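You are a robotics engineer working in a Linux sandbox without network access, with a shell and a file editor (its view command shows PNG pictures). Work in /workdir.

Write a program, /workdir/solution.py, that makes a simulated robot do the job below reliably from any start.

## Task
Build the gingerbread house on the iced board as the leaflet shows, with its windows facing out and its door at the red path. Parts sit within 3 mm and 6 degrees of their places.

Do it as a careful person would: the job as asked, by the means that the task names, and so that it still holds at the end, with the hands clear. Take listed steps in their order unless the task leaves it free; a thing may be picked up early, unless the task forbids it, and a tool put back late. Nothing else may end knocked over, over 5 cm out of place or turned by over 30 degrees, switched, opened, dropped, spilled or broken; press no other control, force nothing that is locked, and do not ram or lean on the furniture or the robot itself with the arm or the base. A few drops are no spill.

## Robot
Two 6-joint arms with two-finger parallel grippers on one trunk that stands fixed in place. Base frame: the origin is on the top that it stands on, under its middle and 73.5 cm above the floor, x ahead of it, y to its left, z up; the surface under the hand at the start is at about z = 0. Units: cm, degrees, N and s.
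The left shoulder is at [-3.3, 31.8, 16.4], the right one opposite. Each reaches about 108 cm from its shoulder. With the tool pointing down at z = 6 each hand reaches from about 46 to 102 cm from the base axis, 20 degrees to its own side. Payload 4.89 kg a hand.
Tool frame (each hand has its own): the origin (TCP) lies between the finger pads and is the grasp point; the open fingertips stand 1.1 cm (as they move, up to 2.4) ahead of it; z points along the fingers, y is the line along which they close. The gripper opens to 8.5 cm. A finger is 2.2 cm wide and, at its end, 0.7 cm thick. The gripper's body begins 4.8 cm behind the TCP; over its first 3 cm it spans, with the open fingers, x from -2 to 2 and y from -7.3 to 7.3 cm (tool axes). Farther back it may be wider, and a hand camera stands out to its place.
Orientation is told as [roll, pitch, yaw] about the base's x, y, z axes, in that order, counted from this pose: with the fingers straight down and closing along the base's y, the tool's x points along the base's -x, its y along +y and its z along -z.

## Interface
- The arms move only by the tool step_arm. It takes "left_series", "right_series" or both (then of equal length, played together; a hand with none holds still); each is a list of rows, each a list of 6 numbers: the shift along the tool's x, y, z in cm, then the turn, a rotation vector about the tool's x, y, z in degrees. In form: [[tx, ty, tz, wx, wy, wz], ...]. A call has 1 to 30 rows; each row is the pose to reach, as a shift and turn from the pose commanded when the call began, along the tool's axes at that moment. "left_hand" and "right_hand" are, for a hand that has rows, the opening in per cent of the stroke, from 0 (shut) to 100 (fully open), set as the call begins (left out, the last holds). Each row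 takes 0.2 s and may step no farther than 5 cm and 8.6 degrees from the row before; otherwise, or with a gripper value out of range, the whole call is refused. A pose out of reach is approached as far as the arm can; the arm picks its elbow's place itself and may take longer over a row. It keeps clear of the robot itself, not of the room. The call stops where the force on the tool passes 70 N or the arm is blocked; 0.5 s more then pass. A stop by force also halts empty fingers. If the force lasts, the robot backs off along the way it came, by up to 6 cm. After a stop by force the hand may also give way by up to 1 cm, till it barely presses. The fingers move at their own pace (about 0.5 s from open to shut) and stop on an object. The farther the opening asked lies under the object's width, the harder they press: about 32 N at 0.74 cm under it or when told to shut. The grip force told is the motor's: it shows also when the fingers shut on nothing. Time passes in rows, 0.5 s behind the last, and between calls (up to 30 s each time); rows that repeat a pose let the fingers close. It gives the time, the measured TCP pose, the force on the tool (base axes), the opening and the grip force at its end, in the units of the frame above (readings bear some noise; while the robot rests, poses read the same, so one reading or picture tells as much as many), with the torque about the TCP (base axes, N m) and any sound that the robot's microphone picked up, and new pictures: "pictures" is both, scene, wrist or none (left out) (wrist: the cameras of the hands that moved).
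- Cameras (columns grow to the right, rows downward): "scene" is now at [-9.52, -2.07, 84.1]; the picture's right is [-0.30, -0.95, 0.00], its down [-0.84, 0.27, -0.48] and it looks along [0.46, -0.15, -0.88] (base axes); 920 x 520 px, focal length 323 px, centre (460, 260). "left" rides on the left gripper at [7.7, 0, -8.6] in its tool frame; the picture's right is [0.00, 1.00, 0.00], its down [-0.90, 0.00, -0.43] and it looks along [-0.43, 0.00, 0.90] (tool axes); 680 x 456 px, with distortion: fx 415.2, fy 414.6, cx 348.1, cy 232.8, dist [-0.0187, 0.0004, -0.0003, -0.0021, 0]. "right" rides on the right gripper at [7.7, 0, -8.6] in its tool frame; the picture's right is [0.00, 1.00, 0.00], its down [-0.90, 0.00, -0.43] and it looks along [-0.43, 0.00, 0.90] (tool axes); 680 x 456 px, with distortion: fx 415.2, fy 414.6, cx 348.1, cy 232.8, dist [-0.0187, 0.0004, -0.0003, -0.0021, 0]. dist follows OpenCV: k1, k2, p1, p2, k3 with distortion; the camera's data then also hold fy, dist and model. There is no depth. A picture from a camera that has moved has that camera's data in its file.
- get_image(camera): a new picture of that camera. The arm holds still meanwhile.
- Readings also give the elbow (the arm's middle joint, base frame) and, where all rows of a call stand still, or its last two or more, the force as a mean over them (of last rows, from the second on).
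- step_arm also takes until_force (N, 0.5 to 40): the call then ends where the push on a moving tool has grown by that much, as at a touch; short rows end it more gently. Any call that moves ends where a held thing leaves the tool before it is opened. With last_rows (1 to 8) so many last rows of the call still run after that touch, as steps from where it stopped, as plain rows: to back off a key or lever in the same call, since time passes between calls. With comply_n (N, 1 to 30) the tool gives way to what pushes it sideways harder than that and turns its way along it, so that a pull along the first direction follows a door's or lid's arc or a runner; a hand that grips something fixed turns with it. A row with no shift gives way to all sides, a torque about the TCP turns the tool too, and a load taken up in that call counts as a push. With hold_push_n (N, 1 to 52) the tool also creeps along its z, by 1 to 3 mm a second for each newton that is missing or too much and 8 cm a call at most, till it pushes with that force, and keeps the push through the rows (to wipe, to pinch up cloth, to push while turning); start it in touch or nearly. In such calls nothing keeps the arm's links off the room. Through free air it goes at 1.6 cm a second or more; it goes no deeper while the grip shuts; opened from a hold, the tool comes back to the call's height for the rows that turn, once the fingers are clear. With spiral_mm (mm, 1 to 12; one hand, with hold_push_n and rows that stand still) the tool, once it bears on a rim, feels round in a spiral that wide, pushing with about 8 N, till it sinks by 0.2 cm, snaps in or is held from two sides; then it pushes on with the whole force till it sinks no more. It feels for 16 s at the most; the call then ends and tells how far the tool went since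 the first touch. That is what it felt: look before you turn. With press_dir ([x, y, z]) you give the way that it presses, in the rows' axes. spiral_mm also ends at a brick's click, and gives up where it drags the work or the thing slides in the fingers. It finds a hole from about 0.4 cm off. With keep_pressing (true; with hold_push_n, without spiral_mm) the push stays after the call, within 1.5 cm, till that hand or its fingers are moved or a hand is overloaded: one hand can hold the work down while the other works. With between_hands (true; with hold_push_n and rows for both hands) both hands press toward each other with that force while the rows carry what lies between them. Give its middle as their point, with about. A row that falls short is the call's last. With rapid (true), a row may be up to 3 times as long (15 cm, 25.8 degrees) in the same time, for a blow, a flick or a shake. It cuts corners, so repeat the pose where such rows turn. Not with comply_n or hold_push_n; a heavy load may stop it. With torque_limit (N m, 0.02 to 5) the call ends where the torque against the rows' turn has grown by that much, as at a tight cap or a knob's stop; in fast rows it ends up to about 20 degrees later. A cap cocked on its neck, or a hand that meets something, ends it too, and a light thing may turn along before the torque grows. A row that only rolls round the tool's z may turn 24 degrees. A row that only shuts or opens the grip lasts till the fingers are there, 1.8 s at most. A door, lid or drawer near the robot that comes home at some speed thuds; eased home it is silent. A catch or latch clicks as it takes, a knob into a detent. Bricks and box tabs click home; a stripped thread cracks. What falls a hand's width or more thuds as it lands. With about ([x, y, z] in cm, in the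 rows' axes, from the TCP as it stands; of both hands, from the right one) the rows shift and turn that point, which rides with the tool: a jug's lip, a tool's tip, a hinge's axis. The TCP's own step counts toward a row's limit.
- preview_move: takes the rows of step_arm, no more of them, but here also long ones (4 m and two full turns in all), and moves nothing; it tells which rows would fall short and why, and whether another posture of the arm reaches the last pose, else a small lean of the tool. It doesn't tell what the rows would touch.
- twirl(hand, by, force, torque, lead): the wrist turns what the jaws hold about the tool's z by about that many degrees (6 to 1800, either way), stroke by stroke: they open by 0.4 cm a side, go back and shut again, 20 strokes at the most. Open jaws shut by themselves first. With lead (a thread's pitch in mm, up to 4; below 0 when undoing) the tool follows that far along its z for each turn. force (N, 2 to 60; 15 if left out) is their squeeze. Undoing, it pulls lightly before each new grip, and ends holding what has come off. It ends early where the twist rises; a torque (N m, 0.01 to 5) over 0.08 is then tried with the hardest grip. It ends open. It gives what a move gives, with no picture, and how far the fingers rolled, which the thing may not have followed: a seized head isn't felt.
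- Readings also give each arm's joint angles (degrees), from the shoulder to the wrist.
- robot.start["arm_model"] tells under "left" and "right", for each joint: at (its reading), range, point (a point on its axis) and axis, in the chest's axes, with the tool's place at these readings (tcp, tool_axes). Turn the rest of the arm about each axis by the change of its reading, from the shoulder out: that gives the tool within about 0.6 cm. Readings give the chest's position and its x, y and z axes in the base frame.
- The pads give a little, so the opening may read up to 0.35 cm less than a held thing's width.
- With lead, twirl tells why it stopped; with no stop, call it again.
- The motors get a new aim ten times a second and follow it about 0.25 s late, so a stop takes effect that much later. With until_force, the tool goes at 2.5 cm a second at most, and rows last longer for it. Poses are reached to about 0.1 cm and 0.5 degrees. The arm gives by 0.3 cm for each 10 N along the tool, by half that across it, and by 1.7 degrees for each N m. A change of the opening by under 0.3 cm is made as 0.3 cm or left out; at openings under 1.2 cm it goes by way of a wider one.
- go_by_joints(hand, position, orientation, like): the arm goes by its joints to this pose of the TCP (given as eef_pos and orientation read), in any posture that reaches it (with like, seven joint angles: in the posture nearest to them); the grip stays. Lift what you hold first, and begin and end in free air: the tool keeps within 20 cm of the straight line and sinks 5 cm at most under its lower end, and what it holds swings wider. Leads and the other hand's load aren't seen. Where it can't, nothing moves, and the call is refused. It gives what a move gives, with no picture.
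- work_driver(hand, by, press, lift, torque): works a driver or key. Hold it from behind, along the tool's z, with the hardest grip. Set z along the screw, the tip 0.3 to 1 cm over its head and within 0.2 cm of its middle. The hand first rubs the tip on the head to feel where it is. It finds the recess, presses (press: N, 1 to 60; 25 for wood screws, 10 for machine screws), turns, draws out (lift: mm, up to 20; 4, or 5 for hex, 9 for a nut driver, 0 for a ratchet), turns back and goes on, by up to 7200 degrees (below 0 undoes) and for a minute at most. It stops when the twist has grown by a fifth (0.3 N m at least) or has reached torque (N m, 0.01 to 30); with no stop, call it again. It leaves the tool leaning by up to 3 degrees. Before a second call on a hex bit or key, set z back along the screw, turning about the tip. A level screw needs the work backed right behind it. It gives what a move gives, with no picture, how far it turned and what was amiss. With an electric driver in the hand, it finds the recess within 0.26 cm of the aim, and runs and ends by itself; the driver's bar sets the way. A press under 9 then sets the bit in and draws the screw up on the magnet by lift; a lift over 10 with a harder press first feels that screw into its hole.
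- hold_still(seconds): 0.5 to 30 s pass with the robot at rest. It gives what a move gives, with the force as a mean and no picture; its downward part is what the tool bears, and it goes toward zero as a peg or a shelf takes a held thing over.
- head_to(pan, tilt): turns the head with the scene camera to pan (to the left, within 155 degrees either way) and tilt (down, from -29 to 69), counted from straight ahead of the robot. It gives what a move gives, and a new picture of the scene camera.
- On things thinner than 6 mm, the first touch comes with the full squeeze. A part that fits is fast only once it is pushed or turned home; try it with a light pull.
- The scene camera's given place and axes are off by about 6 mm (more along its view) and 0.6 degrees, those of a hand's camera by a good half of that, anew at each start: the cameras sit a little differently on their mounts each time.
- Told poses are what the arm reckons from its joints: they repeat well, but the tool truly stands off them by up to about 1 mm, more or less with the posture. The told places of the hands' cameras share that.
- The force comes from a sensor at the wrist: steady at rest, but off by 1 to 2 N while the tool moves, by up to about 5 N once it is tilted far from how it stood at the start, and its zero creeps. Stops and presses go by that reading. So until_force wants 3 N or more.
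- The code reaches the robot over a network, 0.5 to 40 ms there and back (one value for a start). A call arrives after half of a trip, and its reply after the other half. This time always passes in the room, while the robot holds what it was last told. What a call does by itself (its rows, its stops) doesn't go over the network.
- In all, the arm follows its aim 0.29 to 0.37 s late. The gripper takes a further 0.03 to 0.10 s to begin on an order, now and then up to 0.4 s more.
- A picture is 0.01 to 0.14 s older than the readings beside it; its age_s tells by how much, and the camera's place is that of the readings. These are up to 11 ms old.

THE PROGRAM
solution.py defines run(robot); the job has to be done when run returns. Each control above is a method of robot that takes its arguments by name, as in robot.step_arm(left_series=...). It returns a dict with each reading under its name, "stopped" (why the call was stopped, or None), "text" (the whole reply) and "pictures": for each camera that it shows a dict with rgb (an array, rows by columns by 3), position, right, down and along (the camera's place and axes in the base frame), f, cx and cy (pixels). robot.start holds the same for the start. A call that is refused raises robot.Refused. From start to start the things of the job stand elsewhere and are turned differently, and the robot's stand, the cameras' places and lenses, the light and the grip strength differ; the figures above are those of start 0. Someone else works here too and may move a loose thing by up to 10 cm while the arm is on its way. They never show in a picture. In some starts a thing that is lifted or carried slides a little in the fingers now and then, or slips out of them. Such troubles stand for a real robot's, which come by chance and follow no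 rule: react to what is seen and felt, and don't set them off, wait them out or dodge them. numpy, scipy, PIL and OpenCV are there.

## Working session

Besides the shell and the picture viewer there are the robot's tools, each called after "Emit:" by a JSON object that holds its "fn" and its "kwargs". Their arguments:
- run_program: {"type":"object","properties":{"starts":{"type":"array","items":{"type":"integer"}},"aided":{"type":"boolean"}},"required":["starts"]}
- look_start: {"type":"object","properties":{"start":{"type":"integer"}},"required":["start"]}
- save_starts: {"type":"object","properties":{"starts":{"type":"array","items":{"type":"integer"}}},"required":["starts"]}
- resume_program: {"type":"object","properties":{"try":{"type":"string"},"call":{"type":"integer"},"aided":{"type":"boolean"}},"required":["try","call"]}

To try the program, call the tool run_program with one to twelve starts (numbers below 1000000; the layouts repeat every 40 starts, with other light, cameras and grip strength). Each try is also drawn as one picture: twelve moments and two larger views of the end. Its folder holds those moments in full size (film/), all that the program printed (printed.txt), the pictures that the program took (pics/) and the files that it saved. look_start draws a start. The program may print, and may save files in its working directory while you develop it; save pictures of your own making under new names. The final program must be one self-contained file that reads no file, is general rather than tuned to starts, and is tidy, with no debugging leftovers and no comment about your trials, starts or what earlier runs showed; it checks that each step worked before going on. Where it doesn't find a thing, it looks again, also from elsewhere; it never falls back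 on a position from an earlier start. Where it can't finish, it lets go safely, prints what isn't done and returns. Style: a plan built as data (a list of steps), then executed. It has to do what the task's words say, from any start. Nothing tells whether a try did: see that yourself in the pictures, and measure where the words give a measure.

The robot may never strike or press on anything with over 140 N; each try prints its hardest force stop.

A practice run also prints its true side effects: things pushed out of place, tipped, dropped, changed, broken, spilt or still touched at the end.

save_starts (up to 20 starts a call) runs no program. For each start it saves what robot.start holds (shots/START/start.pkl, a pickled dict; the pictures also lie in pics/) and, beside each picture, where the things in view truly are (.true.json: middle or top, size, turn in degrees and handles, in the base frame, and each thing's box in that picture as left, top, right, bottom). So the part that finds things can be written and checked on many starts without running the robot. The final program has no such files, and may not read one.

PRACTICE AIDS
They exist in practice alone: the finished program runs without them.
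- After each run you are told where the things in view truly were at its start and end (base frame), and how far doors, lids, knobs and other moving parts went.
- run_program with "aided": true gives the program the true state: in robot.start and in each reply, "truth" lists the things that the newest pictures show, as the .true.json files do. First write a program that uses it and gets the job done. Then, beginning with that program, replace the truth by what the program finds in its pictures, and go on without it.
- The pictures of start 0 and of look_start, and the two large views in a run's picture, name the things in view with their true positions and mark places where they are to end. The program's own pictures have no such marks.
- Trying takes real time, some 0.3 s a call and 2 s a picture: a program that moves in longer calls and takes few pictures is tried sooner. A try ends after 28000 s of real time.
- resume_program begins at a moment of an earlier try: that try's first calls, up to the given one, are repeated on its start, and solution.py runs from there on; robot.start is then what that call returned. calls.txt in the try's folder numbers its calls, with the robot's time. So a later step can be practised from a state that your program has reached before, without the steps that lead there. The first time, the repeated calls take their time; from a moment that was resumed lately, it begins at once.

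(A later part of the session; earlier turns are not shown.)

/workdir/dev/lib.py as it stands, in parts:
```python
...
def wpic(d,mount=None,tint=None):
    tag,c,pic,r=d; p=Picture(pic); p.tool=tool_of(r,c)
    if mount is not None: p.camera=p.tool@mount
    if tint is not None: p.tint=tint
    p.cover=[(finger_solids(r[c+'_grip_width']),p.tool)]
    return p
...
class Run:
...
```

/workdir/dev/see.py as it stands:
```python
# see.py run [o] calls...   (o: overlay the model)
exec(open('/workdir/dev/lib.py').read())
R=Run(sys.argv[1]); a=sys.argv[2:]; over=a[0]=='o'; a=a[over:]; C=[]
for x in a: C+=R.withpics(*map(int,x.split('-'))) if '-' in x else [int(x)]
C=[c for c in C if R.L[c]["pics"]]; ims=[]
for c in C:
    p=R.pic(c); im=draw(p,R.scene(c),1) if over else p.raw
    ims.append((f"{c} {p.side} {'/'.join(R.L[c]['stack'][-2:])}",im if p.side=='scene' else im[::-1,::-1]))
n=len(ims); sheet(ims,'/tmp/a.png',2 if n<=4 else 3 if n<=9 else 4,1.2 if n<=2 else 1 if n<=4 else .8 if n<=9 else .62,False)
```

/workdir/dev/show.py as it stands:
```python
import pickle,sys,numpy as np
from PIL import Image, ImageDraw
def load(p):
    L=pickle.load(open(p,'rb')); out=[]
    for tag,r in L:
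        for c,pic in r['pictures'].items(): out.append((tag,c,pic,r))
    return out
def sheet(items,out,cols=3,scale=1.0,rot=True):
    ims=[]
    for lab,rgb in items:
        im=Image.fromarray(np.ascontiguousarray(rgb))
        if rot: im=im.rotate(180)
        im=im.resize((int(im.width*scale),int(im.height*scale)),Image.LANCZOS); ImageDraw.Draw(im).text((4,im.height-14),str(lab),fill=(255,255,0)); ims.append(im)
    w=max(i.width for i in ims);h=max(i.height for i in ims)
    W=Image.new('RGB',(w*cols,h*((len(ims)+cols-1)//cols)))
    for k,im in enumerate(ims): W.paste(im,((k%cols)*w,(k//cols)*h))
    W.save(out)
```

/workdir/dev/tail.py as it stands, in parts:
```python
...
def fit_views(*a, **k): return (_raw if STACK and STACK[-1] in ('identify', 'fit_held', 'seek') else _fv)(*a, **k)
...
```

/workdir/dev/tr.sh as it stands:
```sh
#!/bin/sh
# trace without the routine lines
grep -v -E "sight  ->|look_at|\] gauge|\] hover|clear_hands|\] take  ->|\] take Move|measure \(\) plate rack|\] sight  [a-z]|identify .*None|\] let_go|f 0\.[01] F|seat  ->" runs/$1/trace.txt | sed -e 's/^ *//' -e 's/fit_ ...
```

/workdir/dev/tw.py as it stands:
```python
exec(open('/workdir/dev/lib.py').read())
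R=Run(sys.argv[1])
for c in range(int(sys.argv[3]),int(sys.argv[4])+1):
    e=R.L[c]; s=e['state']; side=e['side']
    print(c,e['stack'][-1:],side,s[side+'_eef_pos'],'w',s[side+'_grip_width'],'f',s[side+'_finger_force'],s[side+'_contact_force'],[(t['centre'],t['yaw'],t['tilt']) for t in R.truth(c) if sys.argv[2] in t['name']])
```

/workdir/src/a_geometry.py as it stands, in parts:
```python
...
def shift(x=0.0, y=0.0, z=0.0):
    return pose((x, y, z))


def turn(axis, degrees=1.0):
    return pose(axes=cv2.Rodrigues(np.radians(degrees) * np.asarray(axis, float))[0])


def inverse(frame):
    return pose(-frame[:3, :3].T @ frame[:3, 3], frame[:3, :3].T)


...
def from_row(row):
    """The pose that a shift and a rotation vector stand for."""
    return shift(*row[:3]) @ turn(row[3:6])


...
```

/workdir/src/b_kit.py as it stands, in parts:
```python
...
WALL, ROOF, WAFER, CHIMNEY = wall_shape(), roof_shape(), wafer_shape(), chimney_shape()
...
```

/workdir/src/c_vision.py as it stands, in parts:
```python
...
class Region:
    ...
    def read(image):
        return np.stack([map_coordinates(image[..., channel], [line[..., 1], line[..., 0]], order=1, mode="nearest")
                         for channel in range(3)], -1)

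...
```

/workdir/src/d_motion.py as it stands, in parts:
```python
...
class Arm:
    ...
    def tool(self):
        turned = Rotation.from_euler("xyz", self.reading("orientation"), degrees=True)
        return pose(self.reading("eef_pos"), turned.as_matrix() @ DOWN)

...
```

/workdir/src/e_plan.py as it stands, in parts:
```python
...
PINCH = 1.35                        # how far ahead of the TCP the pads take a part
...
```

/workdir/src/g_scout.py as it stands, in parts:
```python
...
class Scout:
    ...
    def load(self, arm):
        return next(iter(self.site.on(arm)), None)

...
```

```bash
cd /workdir && sed -n 26,32p runs/014_start23/calls.txt | cut -c1-200; cat > solution.py <<'EOF'
def run(robot):
    def g(w):
        r=robot.step_arm(right_series=[[0]*6]*2,right_hand=100*w/8.48)
        return f"{w}:{r['right_grip_width']}/{r['right_finger_force']}"
    for w in (0.6,0.55,0.5,0.45,0.4,0.35,0.3,0.25):
        print(g(1.3),g(w),robot.hold_still(seconds=1)['right_finger_force'])
EOF
```

```text
26 108.9 s step_arm
27 111.9 s step_arm
28 113.0 s step_arm
29 114.3 s step_arm
30 115.6 s step_arm
31 117.9 s step_arm
32 122.9 s step_arm
```

Emit:
{"fn": "resume_program", "kwargs": {"try": "014_start23", "call": 28}}

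```text
start 23: the program ran to its end; ended at 146 s after 24 calls; force stops 0; side effects: house wall0 is still touched; picture: runs/015_start23/film.png
truly, at the start (base frame, cm): iced stone board middle [34.6, -10.0, 1.1], turned -84.0 degrees; gingerbread wall middle [23.5, 11.5, 3.4], turned -90.0 degrees; gingerbread wall middle [29.5, 11.5, 3.4], turned -90.0 degrees; door gable middle [35.5, 11.5, 5.9], turned -90.0 degrees; window gable middle [41.5, 11.5, 6.6], turned -90.0 degrees; gingerbread roof middle [23.6, -33.9, 1.1], turned -174.0 degrees; gingerbread roof middle [35.0, -31.6, 1.1], turned -177.0 degrees; pink ridge wafer middle [17.4, -15.5, 0.8], turned 6.0 degrees; red chimney middle [13.1, 2.5, 1.5], turned -100.0 degrees; biscuit tree middle [43.5, -35.5, 3.7], turned -90.0 degrees; biscuit tree middle [43.5, -28.7, 3.7], turned -90.0 degrees; orange lollipop middle [51.8, -38.1, 1.2], turned 2.0 degrees; gingerbread leaflet middle [56.9, -11.5, 13.3], turned -90.0 degrees; black round brush middle [38.0, 31.0, 6.9], turned -90.0 degrees; pink round brush middle [38.0, 36.0, 6.9], turned -90.0 degrees
truly, at the end (base frame, cm): iced stone board middle [34.6, -10.0, 1.1], turned -84.0 degrees; gingerbread wall middle [23.5, 11.5, 3.4], turned -90.0 degrees; gingerbread wall middle [29.5, 11.5, 3.4], turned -90.0 degrees; door gable middle [35.5, 11.5, 5.9], turned -90.0 degrees; window gable middle [41.5, 11.5, 6.6], turned -90.0 degrees; gingerbread roof middle [23.6, -33.9, 1.1], turned -174.0 degrees; gingerbread roof middle [35.0, -31.6, 1.1], turned -177.0 degrees; pink ridge wafer middle [17.4, -15.5, 0.8], turned 6.0 degrees; red chimney middle [13.1, 2.5, 1.5], turned -100.0 degrees; biscuit tree middle [43.5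, -35.5, 3.7], turned -90.0 degrees; biscuit tree middle [43.5, -28.7, 3.7], turned -90.0 degrees; black round brush middle [38.0, 31.0, 6.9], turned -90.0 degrees; blue paint pot middle [20.5, 36.5, 1.2], turned -90.0 degrees; red paint pot middle [28.0, 36.5, 1.2], turned -90.0 degrees; pink round brush middle [38.0, 36.0, 6.9], turned -90.0 degrees; yellow paint pot middle [20.0, 44.5, 1.2], turned -90.0 degrees
1.3:1.28/0.0 0.6:0.6/1.1 0.3
1.3:1.32/0.1 0.55:0.64/0.1 0.3
1.3:1.32/0.0 0.5:0.6/4.2 4.6
1.3:1.28/0.1 0.45:0.56/7.3 7.3
1.3:1.28/0.1 0.4:0.56/6.6 6.4
1.3:1.28/0.0 0.35:0.4/34.3 34.8
1.3:1.28/0.1 0.3:0.4/12.0 12.5
1.3:1.28/0.1 0.25:0.4/35.0 34.9
```

```bash
cd /workdir && cat > solution.py <<'EOF'
def run(robot):
    def g(w):
        r=robot.step_arm(right_series=[[0]*6]*2,right_hand=100*w/8.48)
        return f"{r['right_grip_width']}/{r['right_finger_force']}"
    for w in (0.52,0.48,0.44,0.40):
        for pre in (1.3,2.6):
            out=[]
            for k in range(8):
                g(pre); out.append(g(w))
            print(w,pre,*out)
EOF
grep -n "take\b" runs/014_start17/trace.txt | head -3; grep -m1 " \. right w" runs/014_start17/trace.txt;  grep -m2 -E " \. (right|left) w" runs/014_start6/trace.txt
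```

```text
36:  [34 142s] take Move(0.55 right gingerbread wall <22.84,11.39,0.23 h-90.3 t0.3> grasp<0.00,0.00,6.25 h-0.0 t0.0> to<30.39,-7.14,1.36 h-179.2 t0.0>)
62:  [41 159s] take  -> True 
97:  [51 185s] take Move(2.80 right gingerbread wall <29.43,11.57,0.42 h-90.2 t0.4> grasp<2.35,-0.00,6.20 h-0.0 t15.0> to<30.44,-14.31,1.40 h0.7 t0.1>)
    [37 153s]   . right w 2.59 f 0.0 F [0.2, 0.2, 1.4] z 6.65  
    [33 137s]   . left w 2.6 f 0.0 F [-0.1, 0.5, 0.4] z 6.59  
    [34 138s]   . left w 2.6 f 0.0 F [-0.5, 0.4, -0.6] z 6.61  
```

Emit:
{"fn": "resume_program", "kwargs": {"try": "014_start23", "call": 28}}

```text
start 23: the program ran to its end; ended at 280 s after 128 calls; force stops 0; side effects: house wall0 is still touched; picture: runs/016_start23/film.png
truly, at the start (base frame, cm): iced stone board middle [34.6, -10.0, 1.1], turned -84.0 degrees; gingerbread wall middle [23.5, 11.5, 3.4], turned -90.0 degrees; gingerbread wall middle [29.5, 11.5, 3.4], turned -90.0 degrees; door gable middle [35.5, 11.5, 5.9], turned -90.0 degrees; window gable middle [41.5, 11.5, 6.6], turned -90.0 degrees; gingerbread roof middle [23.6, -33.9, 1.1], turned -174.0 degrees; gingerbread roof middle [35.0, -31.6, 1.1], turned -177.0 degrees; pink ridge wafer middle [17.4, -15.5, 0.8], turned 6.0 degrees; red chimney middle [13.1, 2.5, 1.5], turned -100.0 degrees; biscuit tree middle [43.5, -35.5, 3.7], turned -90.0 degrees; biscuit tree middle [43.5, -28.7, 3.7], turned -90.0 degrees; orange lollipop middle [51.8, -38.1, 1.2], turned 2.0 degrees; gingerbread leaflet middle [56.9, -11.5, 13.3], turned -90.0 degrees; black round brush middle [38.0, 31.0, 6.9], turned -90.0 degrees; pink round brush middle [38.0, 36.0, 6.9], turned -90.0 degrees
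truly, at the end (base frame, cm): iced stone board middle [34.6, -10.0, 1.1], turned -84.0 degrees; gingerbread wall middle [23.5, 11.5, 3.4], turned -90.0 degrees; gingerbread wall middle [29.5, 11.5, 3.4], turned -90.0 degrees; door gable middle [35.5, 11.5, 5.9], turned -90.0 degrees; window gable middle [41.5, 11.5, 6.6], turned -90.0 degrees; gingerbread roof middle [23.6, -33.9, 1.1], turned -174.0 degrees; gingerbread roof middle [35.0, -31.6, 1.1], turned -177.0 degrees; pink ridge wafer middle [17.4, -15.5, 0.8], turned 6.0 degrees; red chimney middle [13.1, 2.5, 1.5], turned -100.0 degrees; biscuit tree middle [43.5, -35.5, 3.7], turned -90.0 degrees; biscuit tree middle [43.5, -28.7, 3.7], turned -90.0 degrees; black round brush middle [38.0, 31.0, 6.9], turned -90.0 degrees; blue paint pot middle [20.5, 36.5, 1.2], turned -90.0 degrees; red paint pot middle [28.0, 36.5, 1.2], turned -90.0 degrees; pink round brush middle [38.0, 36.0, 6.9], turned -90.0 degrees; yellow paint pot middle [20.0, 44.5, 1.2], turned -90.0 degrees
0.52 1.3 0.6/1.1 0.6/5.4 0.6/0.0 0.6/5.7 0.6/0.6 0.6/5.8 0.6/0.1 0.6/0.0
0.52 2.6 0.6/5.4 0.6/0.4 0.6/0.0 0.6/5.6 0.6/0.6 0.6/0.0 0.56/5.6 0.6/0.1
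0.48 1.3 0.56/6.0 0.56/6.3 0.56/6.7 0.56/6.9 0.56/6.8 0.56/6.7 0.56/6.8 0.56/6.4
0.48 2.6 0.6/6.9 0.6/6.9 0.6/6.6 0.56/6.8 0.6/6.8 0.6/7.4 0.56/6.3 0.6/7.6
0.44 1.3 0.6/6.0 0.56/6.7 0.56/6.3 0.56/7.0 0.56/6.3 0.56/7.1 0.6/6.3 0.6/6.3
0.44 2.6 0.6/7.4 0.6/6.3 0.6/6.6 0.56/7.2 0.6/6.8 0.6/6.6 0.6/6.8 0.6/6.7
0.4 1.3 0.6/7.0 0.6/6.7 0.56/6.8 0.56/6.4 0.56/6.6 0.56/6.5 0.56/6.6 0.56/6.6
0.4 2.6 0.56/6.6 0.56/7.2 0.6/7.5 0.6/6.3 0.6/6.2 0.6/6.7 0.6/6.8 0.56/6.6
```

```bash
cd /workdir; dev/tr.sh 014_start6 170 | sed -n '/do left roof/,/SETBACK in take/p' | tail -14; dev/tr.sh 014_start6 170 | sed -n '/do right roof/,/do ridge/p' | grep -v "Fit(" | head -60
```

```text
[105 329s] do left roof
[105 329s] choose left roof -> (Move(1.19 right roof <38.75,-37.58,-0.48 h178.5 t0.3> grasp<-0.31,0.00,3.20 h-15.0 t0.0> to<40.73,-13.53,8.04 h88.7 t40.5>) True) cpu2.3
[108 342s] Fit([ 0.16 -0.35 0.01 -0.01 0. -0.07] share 0.51 n180) 
[108 342s] roof -> <38.91,-37.92,-0.47 h178.5 t0.3> 
[109 343s] Fit([ 0.08 0.02 0.02 -0. 0. 0.03] share 0.60 n184) 
[109 343s] roof -> <38.99,-37.90,-0.45 h178.5 t0.3> 
[111 348s] SETBACK in take the hand touched something on its way to the roof
[147 453s] do right roof
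[147 453s] choose right roof -> (Move(1.82 right roof <22.02,-28.20,-0.40 h-137.5 t0.3> grasp<-0.61,0.17,3.40 h-30.0 t15.0> to<40.59,-20.32,8.10 h-91.6 t39.8>) True) 
[149 462s] roof -> <22.16,-28.73,-0.39 h-137.7 t0.3> 
[150 464s] roof -> <22.16,-28.71,-0.38 h-137.7 t0.3> 
[152 469s] SETBACK in take the hand touched something on its way to the roof
[152 469s] choose right roof -> (Move(1.35 right roof <22.16,-28.71,-0.38 h-137.7 t0.3> grasp<-0.61,0.17,3.40 h-30.0 t15.0> to<40.59,-20.32,8.10 h-91.6 t39.8>) True) 
[153 471s] roof -> <22.18,-28.69,-0.30 h-137.8 t0.3> 
[154 472s] roof -> <22.23,-28.73,-0.08 h-137.7 t0.4> 
[155 476s] roof -> <22.24,-28.75,-0.01 h-137.6 t0.4> 
[158 479s] . right w 1.52 f 24.0 F [0.6, -0.6, -0.7] z 3.34 
[159 480s] TRUE [-0.74 -0.02 1.9 ] yaw -136.0 tilt 0 vs <22.17,-28.74,2.02 h-137.6 t0.5>
[159 480s] SETBACK in gauge the roof slipped out of the fingers
[161 489s] identify whole -> (<22.31,-28.74,0.01 h-135.7 t0.0> 0.67) 
[161 489s] choose right roof -> (Move(1.48 right roof <22.31,-28.74,0.01 h-135.7 t0.0> grasp<-0.56,-0.25,3.40 h45.0 t15.0> to<40.59,-20.32,8.10 h-91.6 t39.8>) True) 
[162 494s] roof -> <22.32,-28.77,-0.03 h-135.7 t0.0> 
[163 496s] roof -> <22.31,-28.75,-0.03 h-135.7 t0.1> 
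[164 499s] . right w 3.56 f 0.2 F [0.7, -0.3, -0.7] z 3.41 
[164 499s] roof -> <22.33,-28.74,-0.01 h-135.7 t0.1> 
[167 502s] . right w 1.52 f 21.5 F [0.7, -0.1, -0.6] z 3.3 
[168 504s] TRUE [ 0.06 0.01 -0.03] yaw -136.0 tilt 0 vs <22.31,-28.75,1.96 h-135.7 t0.1>
[168 504s] fit_held -> ([-0.01 -0.01 0.06 -0.01 -0.03 0.14] 0.98) 
[168 504s] seat right roof board <3.36,0.00,8.11 h-0.0 t40.0> 1.00
[169 509s] TRUE [ 0.02 -0.03 0.02] yaw -91.0 tilt 40 vs <40.57,-23.81,12.37 h-91.1 t39.6>
[169 509s] fit_held -> ([-0.01 -0.01 0.09 0.17 -0.39 0.15] 0.98) 
[169 509s] board -> <40.64,-17.04,-0.06 h-91.3 t0.3> 
[170 511s] TRUE [ 0.03 0.01 -0.04] yaw -92.0 tilt 40 vs <40.51,-21.94,9.94 h-91.5 t40.0>
[170 511s] fit_held -> ([-0.01 -0.01 0.09 0.17 -0.37 0.15] 0.93) 
[170 511s] board -> <40.67,-17.04,-0.04 h-91.4 t0.3> 
[170 511s] lookout -> <46.55,-12.41,17.66 h60.0 t45.0> 
[171 516s] board -> <40.50,-17.13,-0.17 h-91.1 t0.1> 
[172 517s] TRUE [ 0.03 0.01 -0.04] yaw -92.0 tilt 40 vs <40.51,-21.94,9.94 h-91.5 t40.0>
[172 517s] fit_held -> ([-0.01 -0. -0.11 -0.47 0.22 0.07] 0.86) 
[173 518s] TRUE [ 0.03 -0.01 -0.03] yaw -92.0 tilt 40 vs <40.49,-21.97,10.03 h-91.6 t39.5>
[174 524s] . right w 1.52 f 22.8 F [1.1, -0.3, 1.1] z 11.02 
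[174 524s] TRUE [ 0.09 -0.04 -0.05] yaw -92.0 tilt 40 vs <40.64,-20.33,8.12 h-91.4 t40.0>
[174 524s] lower right roof <40.57,-20.37,8.08 h-91.3 t39.8> [-0.02 -0.64 0.77] .. -> 0.00 
[177 528s] board -> <40.52,-17.08,-0.11 h-91.2 t0.1> 
[177 528s] sits roof ( )
[177 528s] measure ( ) roof -> <40.60,-20.41,8.02 h-92.1 t40.3> 
[177 528s] sits -> True 
[177 528s] do ridge wafer
```

```bash
cd /workdir && dev/tr.sh 014_start10 170 | sed -n '/do right roof/,/do ridge/p' | grep -v -E "Fit\(|board ->" | head -70
```

```text
[126 409s] do right roof
[126 409s] choose right roof -> (Move(2.87 right roof <16.78,-29.20,-0.45 h102.2 t0.4> grasp<0.36,0.00,3.42 h180.0 t30.0> to<36.36,-14.87,8.08 h-88.7 t39.8>) True) 
[128 416s] roof -> <16.60,-29.26,-0.44 h102.4 t0.4> 
[129 418s] roof -> <16.64,-29.20,-0.43 h102.3 t0.4> 
[130 420s] . right w 3.64 f 0.4 F [-1.9, -0.5, -0.5] z 3.13 touch
[131 422s] SETBACK in take the hand touched something on its way to the roof
[131 422s] choose right roof -> (Move(2.53 right roof <16.64,-29.20,-0.43 h102.3 t0.4> grasp<0.36,0.00,3.42 h180.0 t30.0> to<36.36,-14.87,8.08 h-88.7 t39.8>) True) 
[132 424s] roof -> <16.62,-29.26,-0.43 h102.4 t0.3> 
[133 426s] roof -> <16.62,-29.21,-0.42 h102.4 t0.3> 
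[134 429s] . right w 3.64 f 0.3 F [-1.7, -0.9, -0.7] z 3.14 touch
[135 431s] SETBACK in take the hand touched something on its way to the roof
[135 431s] choose right roof -> (Move(2.53 right roof <16.62,-29.21,-0.42 h102.4 t0.3> grasp<0.36,0.00,3.42 h180.0 t30.0> to<36.36,-14.87,8.08 h-88.7 t39.8>) True) 
[136 433s] roof -> <16.68,-29.34,-0.41 h102.4 t0.3> 
[137 435s] roof -> <16.66,-29.28,-0.41 h102.3 t0.3> 
[138 438s] . right w 3.64 f 0.2 F [-1.4, -1.0, 1.9] z 3.1 
[138 438s] roof -> <16.67,-29.26,-0.41 h102.4 t0.3> 
[139 438s] . right w 3.64 f 0.5 F [-0.6, -1.3, 2.0] z 3.1 
[141 441s] . right w 1.55 f 14.9 F [-4.3, -1.1, 10.4] z 3.24 
[142 443s] TRUE [ 0.11 -0.13 -0.39] yaw 103.0 tilt 1 vs <16.60,-29.31,1.30 h102.5 t0.3>
[142 443s] fit_held -> ([ 0.08 0.02 -0.35 0.2 0.96 -0.9 ] 0.94) 
[142 443s] seat right roof board <3.36,-0.00,8.11 h-0.0 t40.0> 1.00
[143 450s] TRUE [ 0.01 -0.1 -0.01] yaw -37.0 tilt 28 vs <24.27,-16.23,29.23 h-37.0 t27.3>
[144 454s] TRUE [ 0.08 -0.16 -0. ] yaw -89.0 tilt 41 vs <36.45,-18.42,12.38 h-88.6 t40.0>
[144 454s] fit_held -> ([ 0. 0.01 -0.08 -0.03 0.84 0.04] 0.97) 
[145 456s] TRUE [ 0.01 -0.1 -0.06] yaw -89.0 tilt 40 vs <36.29,-16.45,10.02 h-89.2 t39.5>
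[145 456s] fit_held -> ([ 0.01 -0. -0.08 -0.18 0.66 -0.04] 1.00) 
[145 456s] lookout -> <40.97,-8.98,20.48 h60.0 t30.0> 
[147 463s] TRUE [ 0.01 -0.1 -0.06] yaw -89.0 tilt 40 vs <36.29,-16.45,10.02 h-89.2 t39.5>
[147 463s] fit_held -> ([ 0.02 0. -0.11 -0.12 0.99 -0.06] 0.94) 
[148 464s] TRUE [-0. -0.09 -0.06] yaw -90.0 tilt 40 vs <36.29,-16.54,10.04 h-89.6 t39.9>
[149 468s] . right w 1.55 f 14.8 F [2.0, -0.7, 4.4] z 11.04 touch
[149 468s] TRUE [ 0.03 -0.17 -0.06] yaw -89.0 tilt 40 vs <36.25,-15.45,8.71 h-89.0 t39.9>
[149 468s] lower right roof <36.25,-14.90,8.12 h-89.4 t39.8> [ 0.01 -0.64 0.77] .. -> 0.81 
[150 469s] TRUE [ 0.07 -0.18 -0.06] yaw -90.0 tilt 40 vs <36.27,-15.67,9.06 h-90.0 t39.7>
[152 471s] TRUE [ 0.07 -0.17 -0.06] yaw -90.0 tilt 40 vs <36.26,-15.67,9.06 h-90.0 t39.7>
[152 471s] fit_held -> ([ 0.04 -0.01 -0.15 -0.21 1. -0.36] 0.89) 
[153 472s] TRUE [-0.05 -0.11 0.15] yaw -89.0 tilt 39 vs <36.30,-15.72,9.16 h-89.0 t39.9>
[154 476s] . right w 1.55 f 15.7 F [1.4, -2.3, 4.6] z 10.82 touch
[154 476s] TRUE [-0.04 -0.15 0.17] yaw -89.0 tilt 43 vs <36.24,-15.33,8.55 h-89.5 t39.7>
[154 476s] lower right roof <36.25,-14.90,8.12 h-89.4 t39.8> [ 0.01 -0.64 0.77] .. -> 0.62 
[155 477s] TRUE [-0.05 -0.18 0.13] yaw -89.0 tilt 43 vs <36.27,-15.49,8.85 h-89.3 t39.8>
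[157 479s] TRUE [-0.06 -0.18 0.13] yaw -89.0 tilt 43 vs <36.27,-15.49,8.86 h-89.3 t39.8>
[157 479s] fit_held -> ([-0.08 -0.04 0.01 -3.1 4.08 -2.01] 0.90) 
[158 481s] TRUE [-0.05 -0.14 0.09] yaw -90.0 tilt 39 vs <36.24,-15.65,8.92 h-89.7 t39.8>
[159 483s] . right w 1.55 f 15.7 F [1.4, 0.1, 3.0] z 11.04 touch
[159 483s] TRUE [-0.05 -0.15 0.06] yaw -90.0 tilt 42 vs <36.25,-15.53,8.61 h-89.6 t39.8>
[159 483s] lower right roof <36.25,-14.99,8.04 h-89.4 t39.8> [ 0.01 -0.64 0.77] .. -> 0.79 
[160 484s] TRUE [-0. -0.16 0.09] yaw -90.0 tilt 42 vs <36.25,-15.77,8.98 h-89.3 t39.8>
[162 486s] TRUE [ 0.01 -0.16 0.08] yaw -90.0 tilt 42 vs <36.25,-15.77,8.97 h-89.2 t39.8>
[162 486s] fit_held -> ([-0.02 -0.06 -0.02 -1.02 2.58 -0.48] 0.93) 
[163 488s] TRUE [-0. -0.15 0.09] yaw -90.0 tilt 39 vs <36.23,-15.56,9.18 h-89.3 t39.9>
[164 491s] . right w 1.55 f 15.7 F [1.2, -0.2, 2.3] z 11.2 touch
[164 491s] TRUE [ 0.01 -0.2 0.16] yaw -89.0 tilt 40 vs <36.31,-15.33,8.71 h-89.5 t39.8>
[164 491s] lower right roof <36.25,-14.80,8.19 h-89.4 t39.8> [ 0.01 -0.64 0.77] .. -> 0.74 
[165 492s] TRUE [-0.05 -0.21 0.09] yaw -89.0 tilt 40 vs <36.31,-15.54,9.12 h-89.3 t39.9>
[167 494s] TRUE [-0.05 -0.2 0.08] yaw -89.0 tilt 40 vs <36.30,-15.53,9.12 h-89.3 t39.9>
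[167 494s] fit_held -> ([ 0.02 -0.07 -0.03 -1.03 0.1 -0.61] 0.84) 
[168 495s] TRUE [-0.01 -0.24 0.16] yaw -90.0 tilt 40 vs <36.34,-15.72,9.01 h-89.5 t39.7>
[169 497s] . right w 1.55 f 15.9 F [1.5, 0.7, 2.2] z 11.28 touch
[169 497s] TRUE [-0.03 -0.18 0.12] yaw -90.0 tilt 40 vs <36.39,-15.48,8.82 h-89.6 t39.6>
[169 497s] lower right roof <36.37,-14.90,8.12 h-89.4 t39.8> [ 0.01 -0.64 0.77] .. -> 0.91 
[170 499s] TRUE [-0.06 -0.23 0.2 ] yaw -89.0 tilt 40 vs <36.33,-15.73,9.18 h-89.4 t39.8>
[172 501s] TRUE [-0.07 -0.22 0.19] yaw -89.0 tilt 40 vs <36.32,-15.71,9.19 h-89.4 t39.9>
[172 501s] fit_held -> ([-0.03 -0.07 0.04 0.01 0.88 -0.31] 0.92) 
[173 502s] TRUE [-0.06 -0.17 0.09] yaw -90.0 tilt 39 vs <36.17,-15.73,9.24 h-89.6 t40.0>
[174 505s] . right w 1.55 f 16.1 F [1.5, 0.8, 2.8] z 11.19 touch
[174 505s] TRUE [ 0.01 -0.17 0.11] yaw -89.0 tilt 40 vs <36.17,-15.48,8.68 h-89.1 t40.0>
[174 505s] lower right roof <36.13,-14.90,8.12 h-89.4 t39.8> [ 0.01 -0.64 0.77] .. -> 0.81 
[175 506s] TRUE [-0.04 -0.24 0.2 ] yaw -89.0 tilt 40 vs <36.14,-15.63,9.06 h-89.6 t39.9>
[177 508s] TRUE [-0.04 -0.24 0.2 ] yaw -89.0 tilt 40 vs <36.14,-15.63,9.06 h-89.6 t39.9>
```

```bash
cd /workdir && cat > solution.py <<'EOF'
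import pickle
def run(robot):
    out=[]
    def g(w,p='none'):
        r=robot.step_arm(right_series=[[0]*6]*2,right_hand=100*w/8.48,pictures=p)
        if p!='none': out.append((w,r))
        return f"{w}:{r['right_grip_width']}/{r['right_finger_force']}"
    g(2.3,'wrist')
    for w in (1.62,1.55,1.5,1.45,1.4,1.3,1.2,1.06):
        print(g(w,'wrist'),g(2.3),g(w),g(2.3,'wrist'))
    pickle.dump(out,open('exp.pkl','wb'))
EOF
```

```text
(no output)
```

Emit:
{"fn": "resume_program", "kwargs": {"try": "014_start6", "call": 114}}

```text
start 6: the program ran to its end; ended at 399 s after 33 calls; force stops 0; side effects: house roof1 is still touched; picture: runs/017_start6/film.png
truly, at the start (base frame, cm): iced stone board middle [40.7, -17.0, 1.1], turned -91.0 degrees; gingerbread wall middle [28.5, 6.5, 3.4], turned -90.0 degrees; gingerbread wall middle [34.5, 6.5, 3.4], turned -90.0 degrees; door gable middle [40.5, 6.5, 5.9], turned -90.0 degrees; window gable middle [46.5, 6.5, 6.6], turned -90.0 degrees; gingerbread roof middle [22.3, -28.8, 1.1], turned -138.0 degrees; gingerbread roof middle [38.9, -38.1, 1.1], turned 179.0 degrees; pink ridge wafer middle [13.8, -8.6, 0.8], turned -68.0 degrees; biscuit tree middle [48.5, -40.5, 3.7], turned -90.0 degrees; biscuit tree middle [48.5, -33.7, 3.7], turned -90.0 degrees; gingerbread leaflet middle [62.9, -16.0, 13.3], turned -90.0 degrees; black round brush middle [43.0, 26.0, 6.9], turned -90.0 degrees; pink round brush middle [43.0, 31.0, 6.9], turned -90.0 degrees
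truly, at the end (base frame, cm): iced stone board middle [40.7, -17.0, 1.1], turned -91.0 degrees; gingerbread wall middle [40.8, -13.3, 4.4], turned 179.0 degrees; gingerbread wall middle [40.6, -20.6, 4.4], turned -1.0 degrees; door gable middle [36.7, -16.8, 6.9], turned -91.0 degrees; window gable middle [44.7, -17.0, 7.6], turned 89.0 degrees; gingerbread roof middle [22.3, -28.8, 1.1], turned -138.0 degrees; gingerbread roof middle [39.1, -38.0, 1.1], turned -180.0 degrees; pink ridge wafer middle [13.8, -8.6, 0.8], turned -68.0 degrees; biscuit tree middle [48.5, -33.7, 3.7], turned -90.0 degrees; orange lollipop middle [30.4, -41.4, 1.2], turned 30.0 degrees; gingerbread leaflet middle [62.9, -16.0, 13.3], turned -90.0 degrees; pink round brush middle [43.0, 31.0, 6.9], turned -90.0 degrees; black round brush middle [43.0, 26.0, 6.9], turned -90.0 degrees; red paint pot middle [33.0, 31.5, 1.2], turned -90.0 degrees
1.62:1.63/1.2 2.3:2.32/0.1 1.62:1.68/0.0 2.3:2.37/0.1
1.55:1.63/2.7 2.3:2.32/0.0 1.55:1.63/3.3 2.3:2.28/0.0
1.5:1.61/4.7 2.3:2.28/0.2 1.5:1.61/4.3 2.3:2.28/0.0
1.45:1.61/5.6 2.3:2.32/0.0 1.45:1.61/5.2 2.3:2.37/0.0
1.4:1.61/7.2 2.3:2.32/0.0 1.4:1.56/9.7 2.3:2.28/0.1
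1.3:1.56/10.8 2.3:2.28/0.0 1.3:1.56/11.4 2.3:2.28/0.0
1.2:1.56/15.1 2.3:2.37/0.1 1.2:1.56/17.4 2.3:2.37/0.1
1.06:1.52/24.4 2.3:2.28/0.0 1.06:1.47/21.4 2.3:2.37/0.0
```

```bash
cd /workdir && dev/tr.sh 014_start6 170 | sed -n '/\[111 /,/\[126 /p' | grep -v "Fit(" | head -20; python dev/tw.py 014_start6 roof 113 124 | cut -c1-150
```

```text
[111 348s] SETBACK in take the hand touched something on its way to the roof
[111 348s] choose left roof -> (Move(0.81 right roof <38.99,-37.90,-0.45 h178.5 t0.3> grasp<-0.31,0.00,3.20 h-15.0 t0.0> to<40.73,-13.53,8.04 h88.7 t40.5>) True) cpu2.2
[112 352s] roof -> <38.95,-37.93,-0.43 h178.5 t0.3> 
[113 353s] roof -> <38.97,-37.89,-0.42 h178.5 t0.3> 
[115 358s] SETBACK in take the hand touched something on its way to the roof
[115 358s] choose left roof -> (Move(0.81 right roof <38.97,-37.89,-0.42 h178.5 t0.3> grasp<-0.31,0.00,3.20 h-15.0 t0.0> to<40.73,-13.53,8.04 h88.7 t40.5>) True) cpu2.0
[116 361s] roof -> <38.92,-37.95,-0.39 h178.5 t0.3> 
[117 363s] roof -> <38.96,-37.94,-0.37 h178.5 t0.3> 
[118 366s] . right w 3.61 f 0.3 F [0.4, -0.1, 2.1] z 2.89 
[118 366s] roof -> <39.00,-37.93,-0.34 h178.5 t0.3> 
[121 374s] . right w 1.52 f 24.5 F [1.3, -2.1, 5.9] z 3.01 
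[122 376s] TRUE [ 0.04 0.24 -0.38] yaw 177.0 tilt 0 vs <38.96,-37.94,1.42 h178.5 t0.4>
[122 376s] fit_held -> ([-0.01 -0.03 -0.17 -0.03 -0.92 1.61] 0.92) 
[122 376s] seat right roof board <-3.36,0.00,8.11 h180.0 t40.0> 1.00
[123 383s] TRUE [ 0.14 0.26 -0.16] yaw 89.0 tilt 39 vs <40.90,-9.96,12.28 h88.9 t40.1>
[124 384s] TRUE [ 0.09 0.31 -0.17] yaw 89.0 tilt 40 vs <40.76,-10.03,12.25 h88.7 t40.8>
[124 384s] fit_held -> ([-0. -0. 0.01 0.38 0.06 0.02] 0.84) 
[124 384s] board -> <40.66,-16.98,-0.02 h-91.1 t0.4> 
[125 386s] TRUE [ 0.09 0.25 -0.22] yaw 89.0 tilt 39 vs <40.73,-11.97,9.91 h88.5 t40.3>
[125 386s] fit_held -> ([ 0.01 -0.04 -0.05 -0.18 0.64 -0.15] 0.89) 
113 ['take'] right [39.23, -37.96, 6.39] w 3.61 f 0.0 [0.7, 0.1, 0.4] [([22.3, -28.8, 1.1], -138.0, 0), ([38.9, -38.1, 1.1], 179.0, 0)]
114 ['take'] right [39.33, -37.98, 2.9] w 3.61 f 0.0 [0.6, 0.0, 1.3] [([22.3, -28.8, 1.1], -138.0, 0), ([38.9, -38.1, 1.1], 179.0, 0)]
115 ['take'] right [39.33, -37.98, 7.91] w 3.61 f 0.0 [0.6, -0.1, -0.6] [([22.3, -28.8, 1.1], -138.0, 0), ([38.9, -38.1, 1.1], 179.0, 0)]
116 ['take'] right [39.32, -37.97, 10.24] w 3.61 f 0.1 [0.3, -0.3, -0.2] [([22.3, -28.8, 1.1], -138.0, 0), ([38.9, -38.1, 1.1], 179.0, 0)]
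117 ['take'] right [39.23, -37.94, 6.42] w 3.61 f 0.2 [0.9, -0.4, 0.5] [([22.3, -28.8, 1.1], -138.0, 0), ([38.9, -38.1, 1.1], 179.0, 0)]
118 ['take'] right [39.31, -37.97, 2.89] w 3.61 f 0.3 [0.4, -0.1, 2.1] [([22.3, -28.8, 1.1], -138.0, 0), ([38.9, -38.1, 1.1], 179.0, 0)]
119 ['take'] right [39.34, -37.97, 2.89] w 3.61 f 0.1 [-0.1, -0.2, 3.3] [([22.3, -28.8, 1.1], -138.0, 0), ([38.9, -38.1, 1.1], 179.0, 0)]
120 ['take'] right [39.39, -38.01, 2.97] w 2.0 f 0.1 [0.1, -1.1, 5.5] [([22.3, -28.8, 1.1], -138.0, 0), ([39.0, -38.1, 1.1], 177.0, 0)]
121 ['take'] right [39.32, -38.08, 3.01] w 1.52 f 24.5 [1.3, -2.1, 5.9] [([22.3, -28.8, 1.1], -138.0, 0), ([39.0, -37.9, 1.1], 177.0, 0)]
122 ['take'] right [39.32, -37.97, 4.77] w 1.47 f 22.5 [0.6, -0.2, -1.0] [([22.3, -28.8, 1.1], -138.0, 0), ([39.0, -37.7, 2.9], 177.0, 0)]
123 ['hover'] right [40.93, -8.18, 14.94] w 1.47 f 22.2 [-0.6, 0.0, -1.2] [([22.3, -28.8, 1.1], -138.0, 0), ([41.2, -9.1, 13.2], 89.0, 39)]
124 ['hover'] right [40.78, -8.22, 14.89] w 1.47 f 21.8 [-0.3, -0.4, -1.6] [([22.3, -28.8, 1.1], -138.0, 0), ([41.1, -9.2, 13.2], 89.0, 40)]
```

```bash
cd /workdir && python - <<'EOF'
exec(open('/workdir/dev/lib.py').read())
R=Run('014_start6'); E=pickle.load(open('runs/017_start6/exp.pkl','rb')); mount=R.L[114]['mounts']['right']; tint=R.L[114]['tints']['right']
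T=shift(39.05,-38.05,0)@turn(Z,179); ims=[]
for w,r in E:
    p=wpic((0,'right',r['pictures']['right'],r),mount,tint); pin=p.tool@shift(z=PINCH)
    fit=fit_views(ROOF,[p],lambda v:[(pin@from_row(v[:6])@np.diag([1,1+v[6],1,1])@inverse(pin)@T,p.camera)],(.3,.3,.1,1,1,3,.08),.6,[])
    print(w,r['right_grip_width'],r['right_finger_force'],fit.values.round(2),round(fit.values[6]*100,1),'%',round(fit.share,2))
EOF
```

```text
2.3 2.28 0.1 [ 0.09  0.43  0.07 -0.06  0.58  0.2   0.01] 0.6 % 0.91
1.62 1.63 1.2 [ 0.08  0.1   0.06 -0.1   0.64  0.23 -0.  ] -0.2 % 0.9
2.3 2.37 0.1 [ 0.07 -0.21  0.06  0.08  0.54  0.05  0.01] 0.6 % 0.91
1.55 1.63 2.7 [ 0.04  0.05  0.05 -0.14  0.57  0.44 -0.01] -0.5 % 0.9
2.3 2.28 0.0 [0.05 0.08 0.04 0.07 0.5  0.21 0.01] 0.6 % 0.91
1.5 1.61 4.7 [ 0.04  0.05  0.06 -0.14  0.35 -0.22 -0.02] -2.0 % 0.92
2.3 2.28 0.0 [ 0.04  0.04  0.04  0.03  0.6  -0.2   0.01] 0.5 % 0.9
1.45 1.61 5.6 [ 0.    0.04  0.06 -0.23  0.27 -0.16 -0.03] -3.0 % 0.91
2.3 2.37 0.0 [-0.    0.06  0.04  0.09  0.47  0.13  0.  ] 0.3 % 0.92
1.4 1.61 7.2 [-0.02  0.05  0.07 -0.16  0.09 -0.07 -0.04] -3.6 % 0.92
2.3 2.28 0.1 [ 0.    0.07  0.05  0.05  0.5  -0.44  0.  ] 0.3 % 0.91
1.3 1.56 10.8 [-0.    0.04  0.07 -0.35  0.09 -0.74 -0.05] -4.5 % 0.93
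2.3 2.28 0.0 [ 0.01  0.07  0.04  0.06  0.55 -1.04  0.  ] 0.3 % 0.89
1.2 1.56 15.1 [ 0.01  0.05  0.05 -0.06  0.38 -1.06 -0.06] -5.6 % 0.91
2.3 2.37 0.1 [ 0.01  0.08  0.04  0.1   0.47 -1.04  0.  ] 0.1 % 0.9
1.06 1.52 24.4 [ 0.02  0.06  0.05 -0.06  0.41 -1.17 -0.09] -8.7 % 0.9
2.3 2.37 0.0 [-0.01  0.1   0.06 -0.    0.49 -1.17 -0.03] -3.0 % 0.92
```

```bash
cd /workdir && dev/tr.sh 014_start4 150 | sed -n '/do left tree/,/SETBACK/p' | grep -v -E "Fit\(|board ->" | head -44; echo;  dev/tr.sh 014_start17 150 | sed -n '/do left tree/,/SETBACK/p' | grep -v -E "Fit\(|board ->" | head -44
```

```text
[261 649s] do left tree
[261 649s] choose left tree -> (Move(0.50 right biscuit tree <43.69,-28.46,0.37 h-90.0 t0.2> grasp<0.00,0.00,5.15 h180.0 t0.0> to<30.04,-2.42,1.36 h-9
[263 658s] tree rack -> <43.51,-35.40,0.04 h-90.0 t0.3> 
[263 658s] biscuit tree -> <43.52,-28.62,0.41 h-90.0 t0.2> 
[264 660s] tree rack -> <43.48,-35.37,0.03 h-90.0 t0.2> 
[264 660s] biscuit tree -> None 
[265 663s] tree rack -> <43.50,-35.42,0.04 h-90.0 t0.2> 
[265 663s] biscuit tree -> None 
[268 666s] . right w 0.51 f 23.9 F [-0.3, -0.2, 0.5] z 5.65 
[269 668s] TRUE [-0.02 -0.02 -0.01] yaw -90.0 tilt 0 vs <43.53,-28.58,3.59 h-89.9 t0.2>
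[269 668s] fit_held -> ([-0.1 0.02 0.62 -0. -0.75 0. ] 0.50) 
[269 668s] seat right biscuit tree board <-9.00,-4.50,1.40 h0.0 t0.0> 0.70
[270 673s] TRUE [-0. 0.03 -0.02] yaw -91.0 tilt 0 vs <30.06,-2.41,6.58 h-91.4 t0.3>
[270 673s] fit_held -> ([ 0.05 -0.02 0.32 0. -8.43 -0. ] 0.50) 
[271 678s] TRUE [-0.03 -0.01 -0.37] yaw -90.0 tilt 9 vs <30.04,-2.51,3.54 h-90.4 t0.5>
[271 678s] fit_held -> ([ 0.12 0. 0.4 -0. -7.37 0. ] 0.67) 
[271 678s] lookout -> <20.62,3.26,13.37 h150.0 t45.0> 
[274 689s] TRUE [-0.03 -0.02 -0.75] yaw -90.0 tilt 9 vs <30.05,-2.87,3.19 h-90.5 t7.2>
[274 689s] fit_held -> ([ 0.15 0. -0.74 -0. 3.54 -0. ] 0.43) 
[275 691s] TRUE [ 0.01 0. -0.72] yaw -91.0 tilt 16 vs <30.00,-2.63,3.61 h-90.7 t0.2>
[276 696s] . right w 0.51 f 22.9 F [-0.3, -0.5, -0.5] z 7.25 
[276 696s] TRUE [-0.06 0.06 -0.72] yaw -91.0 tilt 16 vs <30.06,-2.52,1.42 h-91.3 t0.3>
[276 696s] lower right biscuit tree <30.03,-2.57,1.38 h-91.1 t0.1> [-0. -0. 1.] .. -> 0.04 
[279 701s] sits biscuit tree ( )
[279 701s] measure ( ) biscuit tree -> None 
[281 711s] biscuit tree -> None 
[282 713s] biscuit tree -> None 
[282 713s] SETBACK in sits the tree is not on the board

[399 905s] do left tree
[399 905s] choose left tree -> (Move(0.58 right biscuit tree <42.88,-29.15,0.35 h-90.4 t0.0> grasp<0.00,0.00,5.15 h180.0 t0.0> to<25.90,-1.76,1.44 h-8
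[402 915s] tree rack -> None 
[402 915s] biscuit tree -> None 
[403 916s] tree rack -> None 
[403 916s] biscuit tree -> None 
[404 920s] tree rack -> None 
[404 920s] biscuit tree -> None 
[407 923s] . right w 0.57 f 28.9 F [12.2, 0.3, 0.6] z 5.59 
[408 925s] TRUE [ 0.56 0.08 -0.13] yaw -91.0 tilt 1 vs <42.90,-29.16,3.47 h-90.4 t0.2>
[408 925s] fit_held -> ([ 0.04 0.03 -0.63 -0. 0.68 0. ] 0.50) 
[408 925s] seat right biscuit tree board <-9.00,-4.50,1.40 h-0.0 t0.0> 0.70
[409 930s] TRUE [ 0.53 0.03 -0.14] yaw -90.0 tilt 1 vs <26.02,-1.81,6.66 h-89.4 t1.0>
[409 930s] fit_held -> ([-0.08 0.03 1.32 -0. -0.56 0. ] 0.67) 
[410 932s] TRUE [ 0.58 -0.02 -1.47] yaw -89.0 tilt 1 vs <25.94,-1.93,3.72 h-88.9 t1.2>
[410 932s] fit_held -> ([ 0.18 0.04 -0.47 -0. 2.52 0. ] 0.67) 
[410 932s] lookout -> <36.84,-1.33,13.85 h-0.0 t45.0> 
[413 941s] TRUE [ 0.58 -0.02 -1.48] yaw -89.0 tilt 1 vs <25.94,-1.93,3.71 h-88.9 t1.2>
[413 941s] fit_held -> ([ 0.2 0.04 -0.71 -0. 4.25 0. ] 0.33) 
[414 942s] TRUE [ 0.65 0.09 -1.48] yaw -89.0 tilt 1 vs <25.85,-1.86,3.71 h-88.5 t1.3>
[415 947s] . right w 0.51 f 28.3 F [0.4, 0.1, 1.1] z 8.09 
[415 947s] TRUE [ 0.61 0.02 -1.45] yaw -89.0 tilt 1 vs <25.90,-1.96,1.54 h-88.9 t1.2>
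[415 947s] lower right biscuit tree <25.86,-1.91,1.55 h-88.7 t1.2> [ 0.02 -0.01 1. ] .. -> -0.01 
[416 948s] . right w 2.0 f 0.2 F [0.5, -0.2, 1.2] z 8.09 
[418 951s] sits biscuit tree ( )
[418 951s] measure ( ) biscuit tree -> None 
[421 960s] biscuit tree -> None 
[422 963s] biscuit tree -> None 
[422 963s] SETBACK in sits the tree is not on the board
```

```bash
cd /workdir && dev/tr.sh 014_start1 150 | sed -n '/do left tree/,/SETBACK/p' | grep -v -E "Fit\(|board ->" | head -36; python dev/see.py 014_start4 o 263-282
```

```text
[198 543s] do left tree
[198 543s] choose left tree -> (Move(0.62 right biscuit tree <43.08,-28.06,0.42 h-90.0 t0.2> grasp<0.00,0.00,5.15 h180.0 t0.0> to<30.51,-1.93,1.44 h-9
[200 552s] tree rack -> <43.48,-35.38,0.08 h-90.1 t0.2> 
[200 552s] biscuit tree -> None 
[201 553s] tree rack -> <43.49,-35.38,0.06 h-90.1 t0.2> 
[201 553s] biscuit tree -> None 
[202 556s] tree rack -> <43.49,-35.41,0.05 h-90.1 t0.2> 
[202 556s] biscuit tree -> <43.49,-28.64,0.44 h-90.1 t0.1> 
[205 560s] . right w 0.6 f 9.6 F [-0.2, 0.4, -0.1] z 5.59 
[206 562s] TRUE [-0.09 -0.01 0.07] yaw -90.0 tilt 0 vs <43.50,-28.62,3.57 h-89.8 t0.2>
[206 562s] fit_held -> ([ 0.14 -0. -0.39 0. -0.56 -0. ] 0.58) 
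[206 562s] seat right biscuit tree board <-9.00,-4.50,1.40 h-0.0 t0.0> 0.70
[207 567s] TRUE [-0. -0.02 0.01] yaw -90.0 tilt 0 vs <30.63,-1.91,6.61 h-90.3 t0.2>
[207 567s] fit_held -> ([-0.03 -0.01 -0.03 0. -0.22 -0. ] 0.58) 
[208 572s] TRUE [0. 0.01 0.08] yaw -89.0 tilt 0 vs <30.48,-2.18,3.58 h-89.3 t0.3>
[208 572s] fit_held -> ([ 0.15 0. -0.48 -0. 1.01 0. ] 0.58) 
[208 572s] lookout -> <21.10,3.13,13.44 h150.0 t45.0> 
[211 584s] TRUE [-0.03 0.02 0.09] yaw -89.0 tilt 0 vs <30.47,-2.15,3.59 h-89.3 t0.3>
[211 584s] fit_held -> ([ 0.16 -0. -0.01 -0. -0.95 -0. ] 0.85) 
[212 585s] TRUE [-0.17 0.01 0.1 ] yaw -90.0 tilt 1 vs <30.50,-2.24,3.61 h-89.8 t0.2>
[213 588s] . right w 0.6 f 9.6 F [-0.3, -0.3, 0.1] z 7.27 touch
[213 588s] TRUE [-0.17 0.04 0.03] yaw -90.0 tilt 1 vs <30.55,-2.11,2.14 h-90.3 t0.4>
[213 588s] lower right biscuit tree <30.49,-2.20,1.42 h-90.0 t0.2> [-0. -0. 1.] .. -> 0.72 
[214 590s] TRUE [-0.22 -0.06 0.01] yaw -90.0 tilt 1 vs <30.46,-2.16,2.62 h-89.8 t0.4>
[216 592s] TRUE [-0.22 -0.06 0.01] yaw -90.0 tilt 1 vs <30.46,-2.16,2.62 h-89.8 t0.4>
[216 592s] fit_held -> ([-0.3 -0. 0.02 0. 4.34 -0. ] 0.79) 
[217 594s] TRUE [ 0.07 -0.02 0.08] yaw -90.0 tilt 4 vs <30.51,-2.27,2.59 h-89.8 t0.1>
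[218 596s] . right w 0.6 f 9.4 F [0.3, -0.3, 0.1] z 7.23 touch
[218 596s] TRUE [ 0.11 -0.02 -0.01] yaw -90.0 tilt 4 vs <30.43,-2.19,2.09 h-90.3 t0.5>
[218 596s] lower right biscuit tree <30.49,-2.20,1.42 h-90.0 t0.2> [-0. -0. 1.] .. -> 0.67 
[219 598s] TRUE [ 0.06 -0.04 0.02] yaw -90.0 tilt 4 vs <30.53,-2.16,2.53 h-90.3 t0.1>
[221 600s] TRUE [ 0.05 -0.04 0.02] yaw -90.0 tilt 4 vs <30.53,-2.15,2.53 h-90.3 t0.1>
[221 600s] fit_held -> ([ 0.04 -0. -0.03 0. -0.97 -0. ] 0.82) 
[222 601s] TRUE [ 0.04 -0.03 0.02] yaw -90.0 tilt 3 vs <30.52,-2.32,2.52 h-89.7 t0.3>
[223 603s] . right w 0.6 f 9.7 F [0.0, -0.1, 0.3] z 7.23 touch
[223 603s] TRUE [0. 0.04 0.02] yaw -90.0 tilt 3 vs <30.45,-2.29,2.12 h-90.2 t0.2>
```

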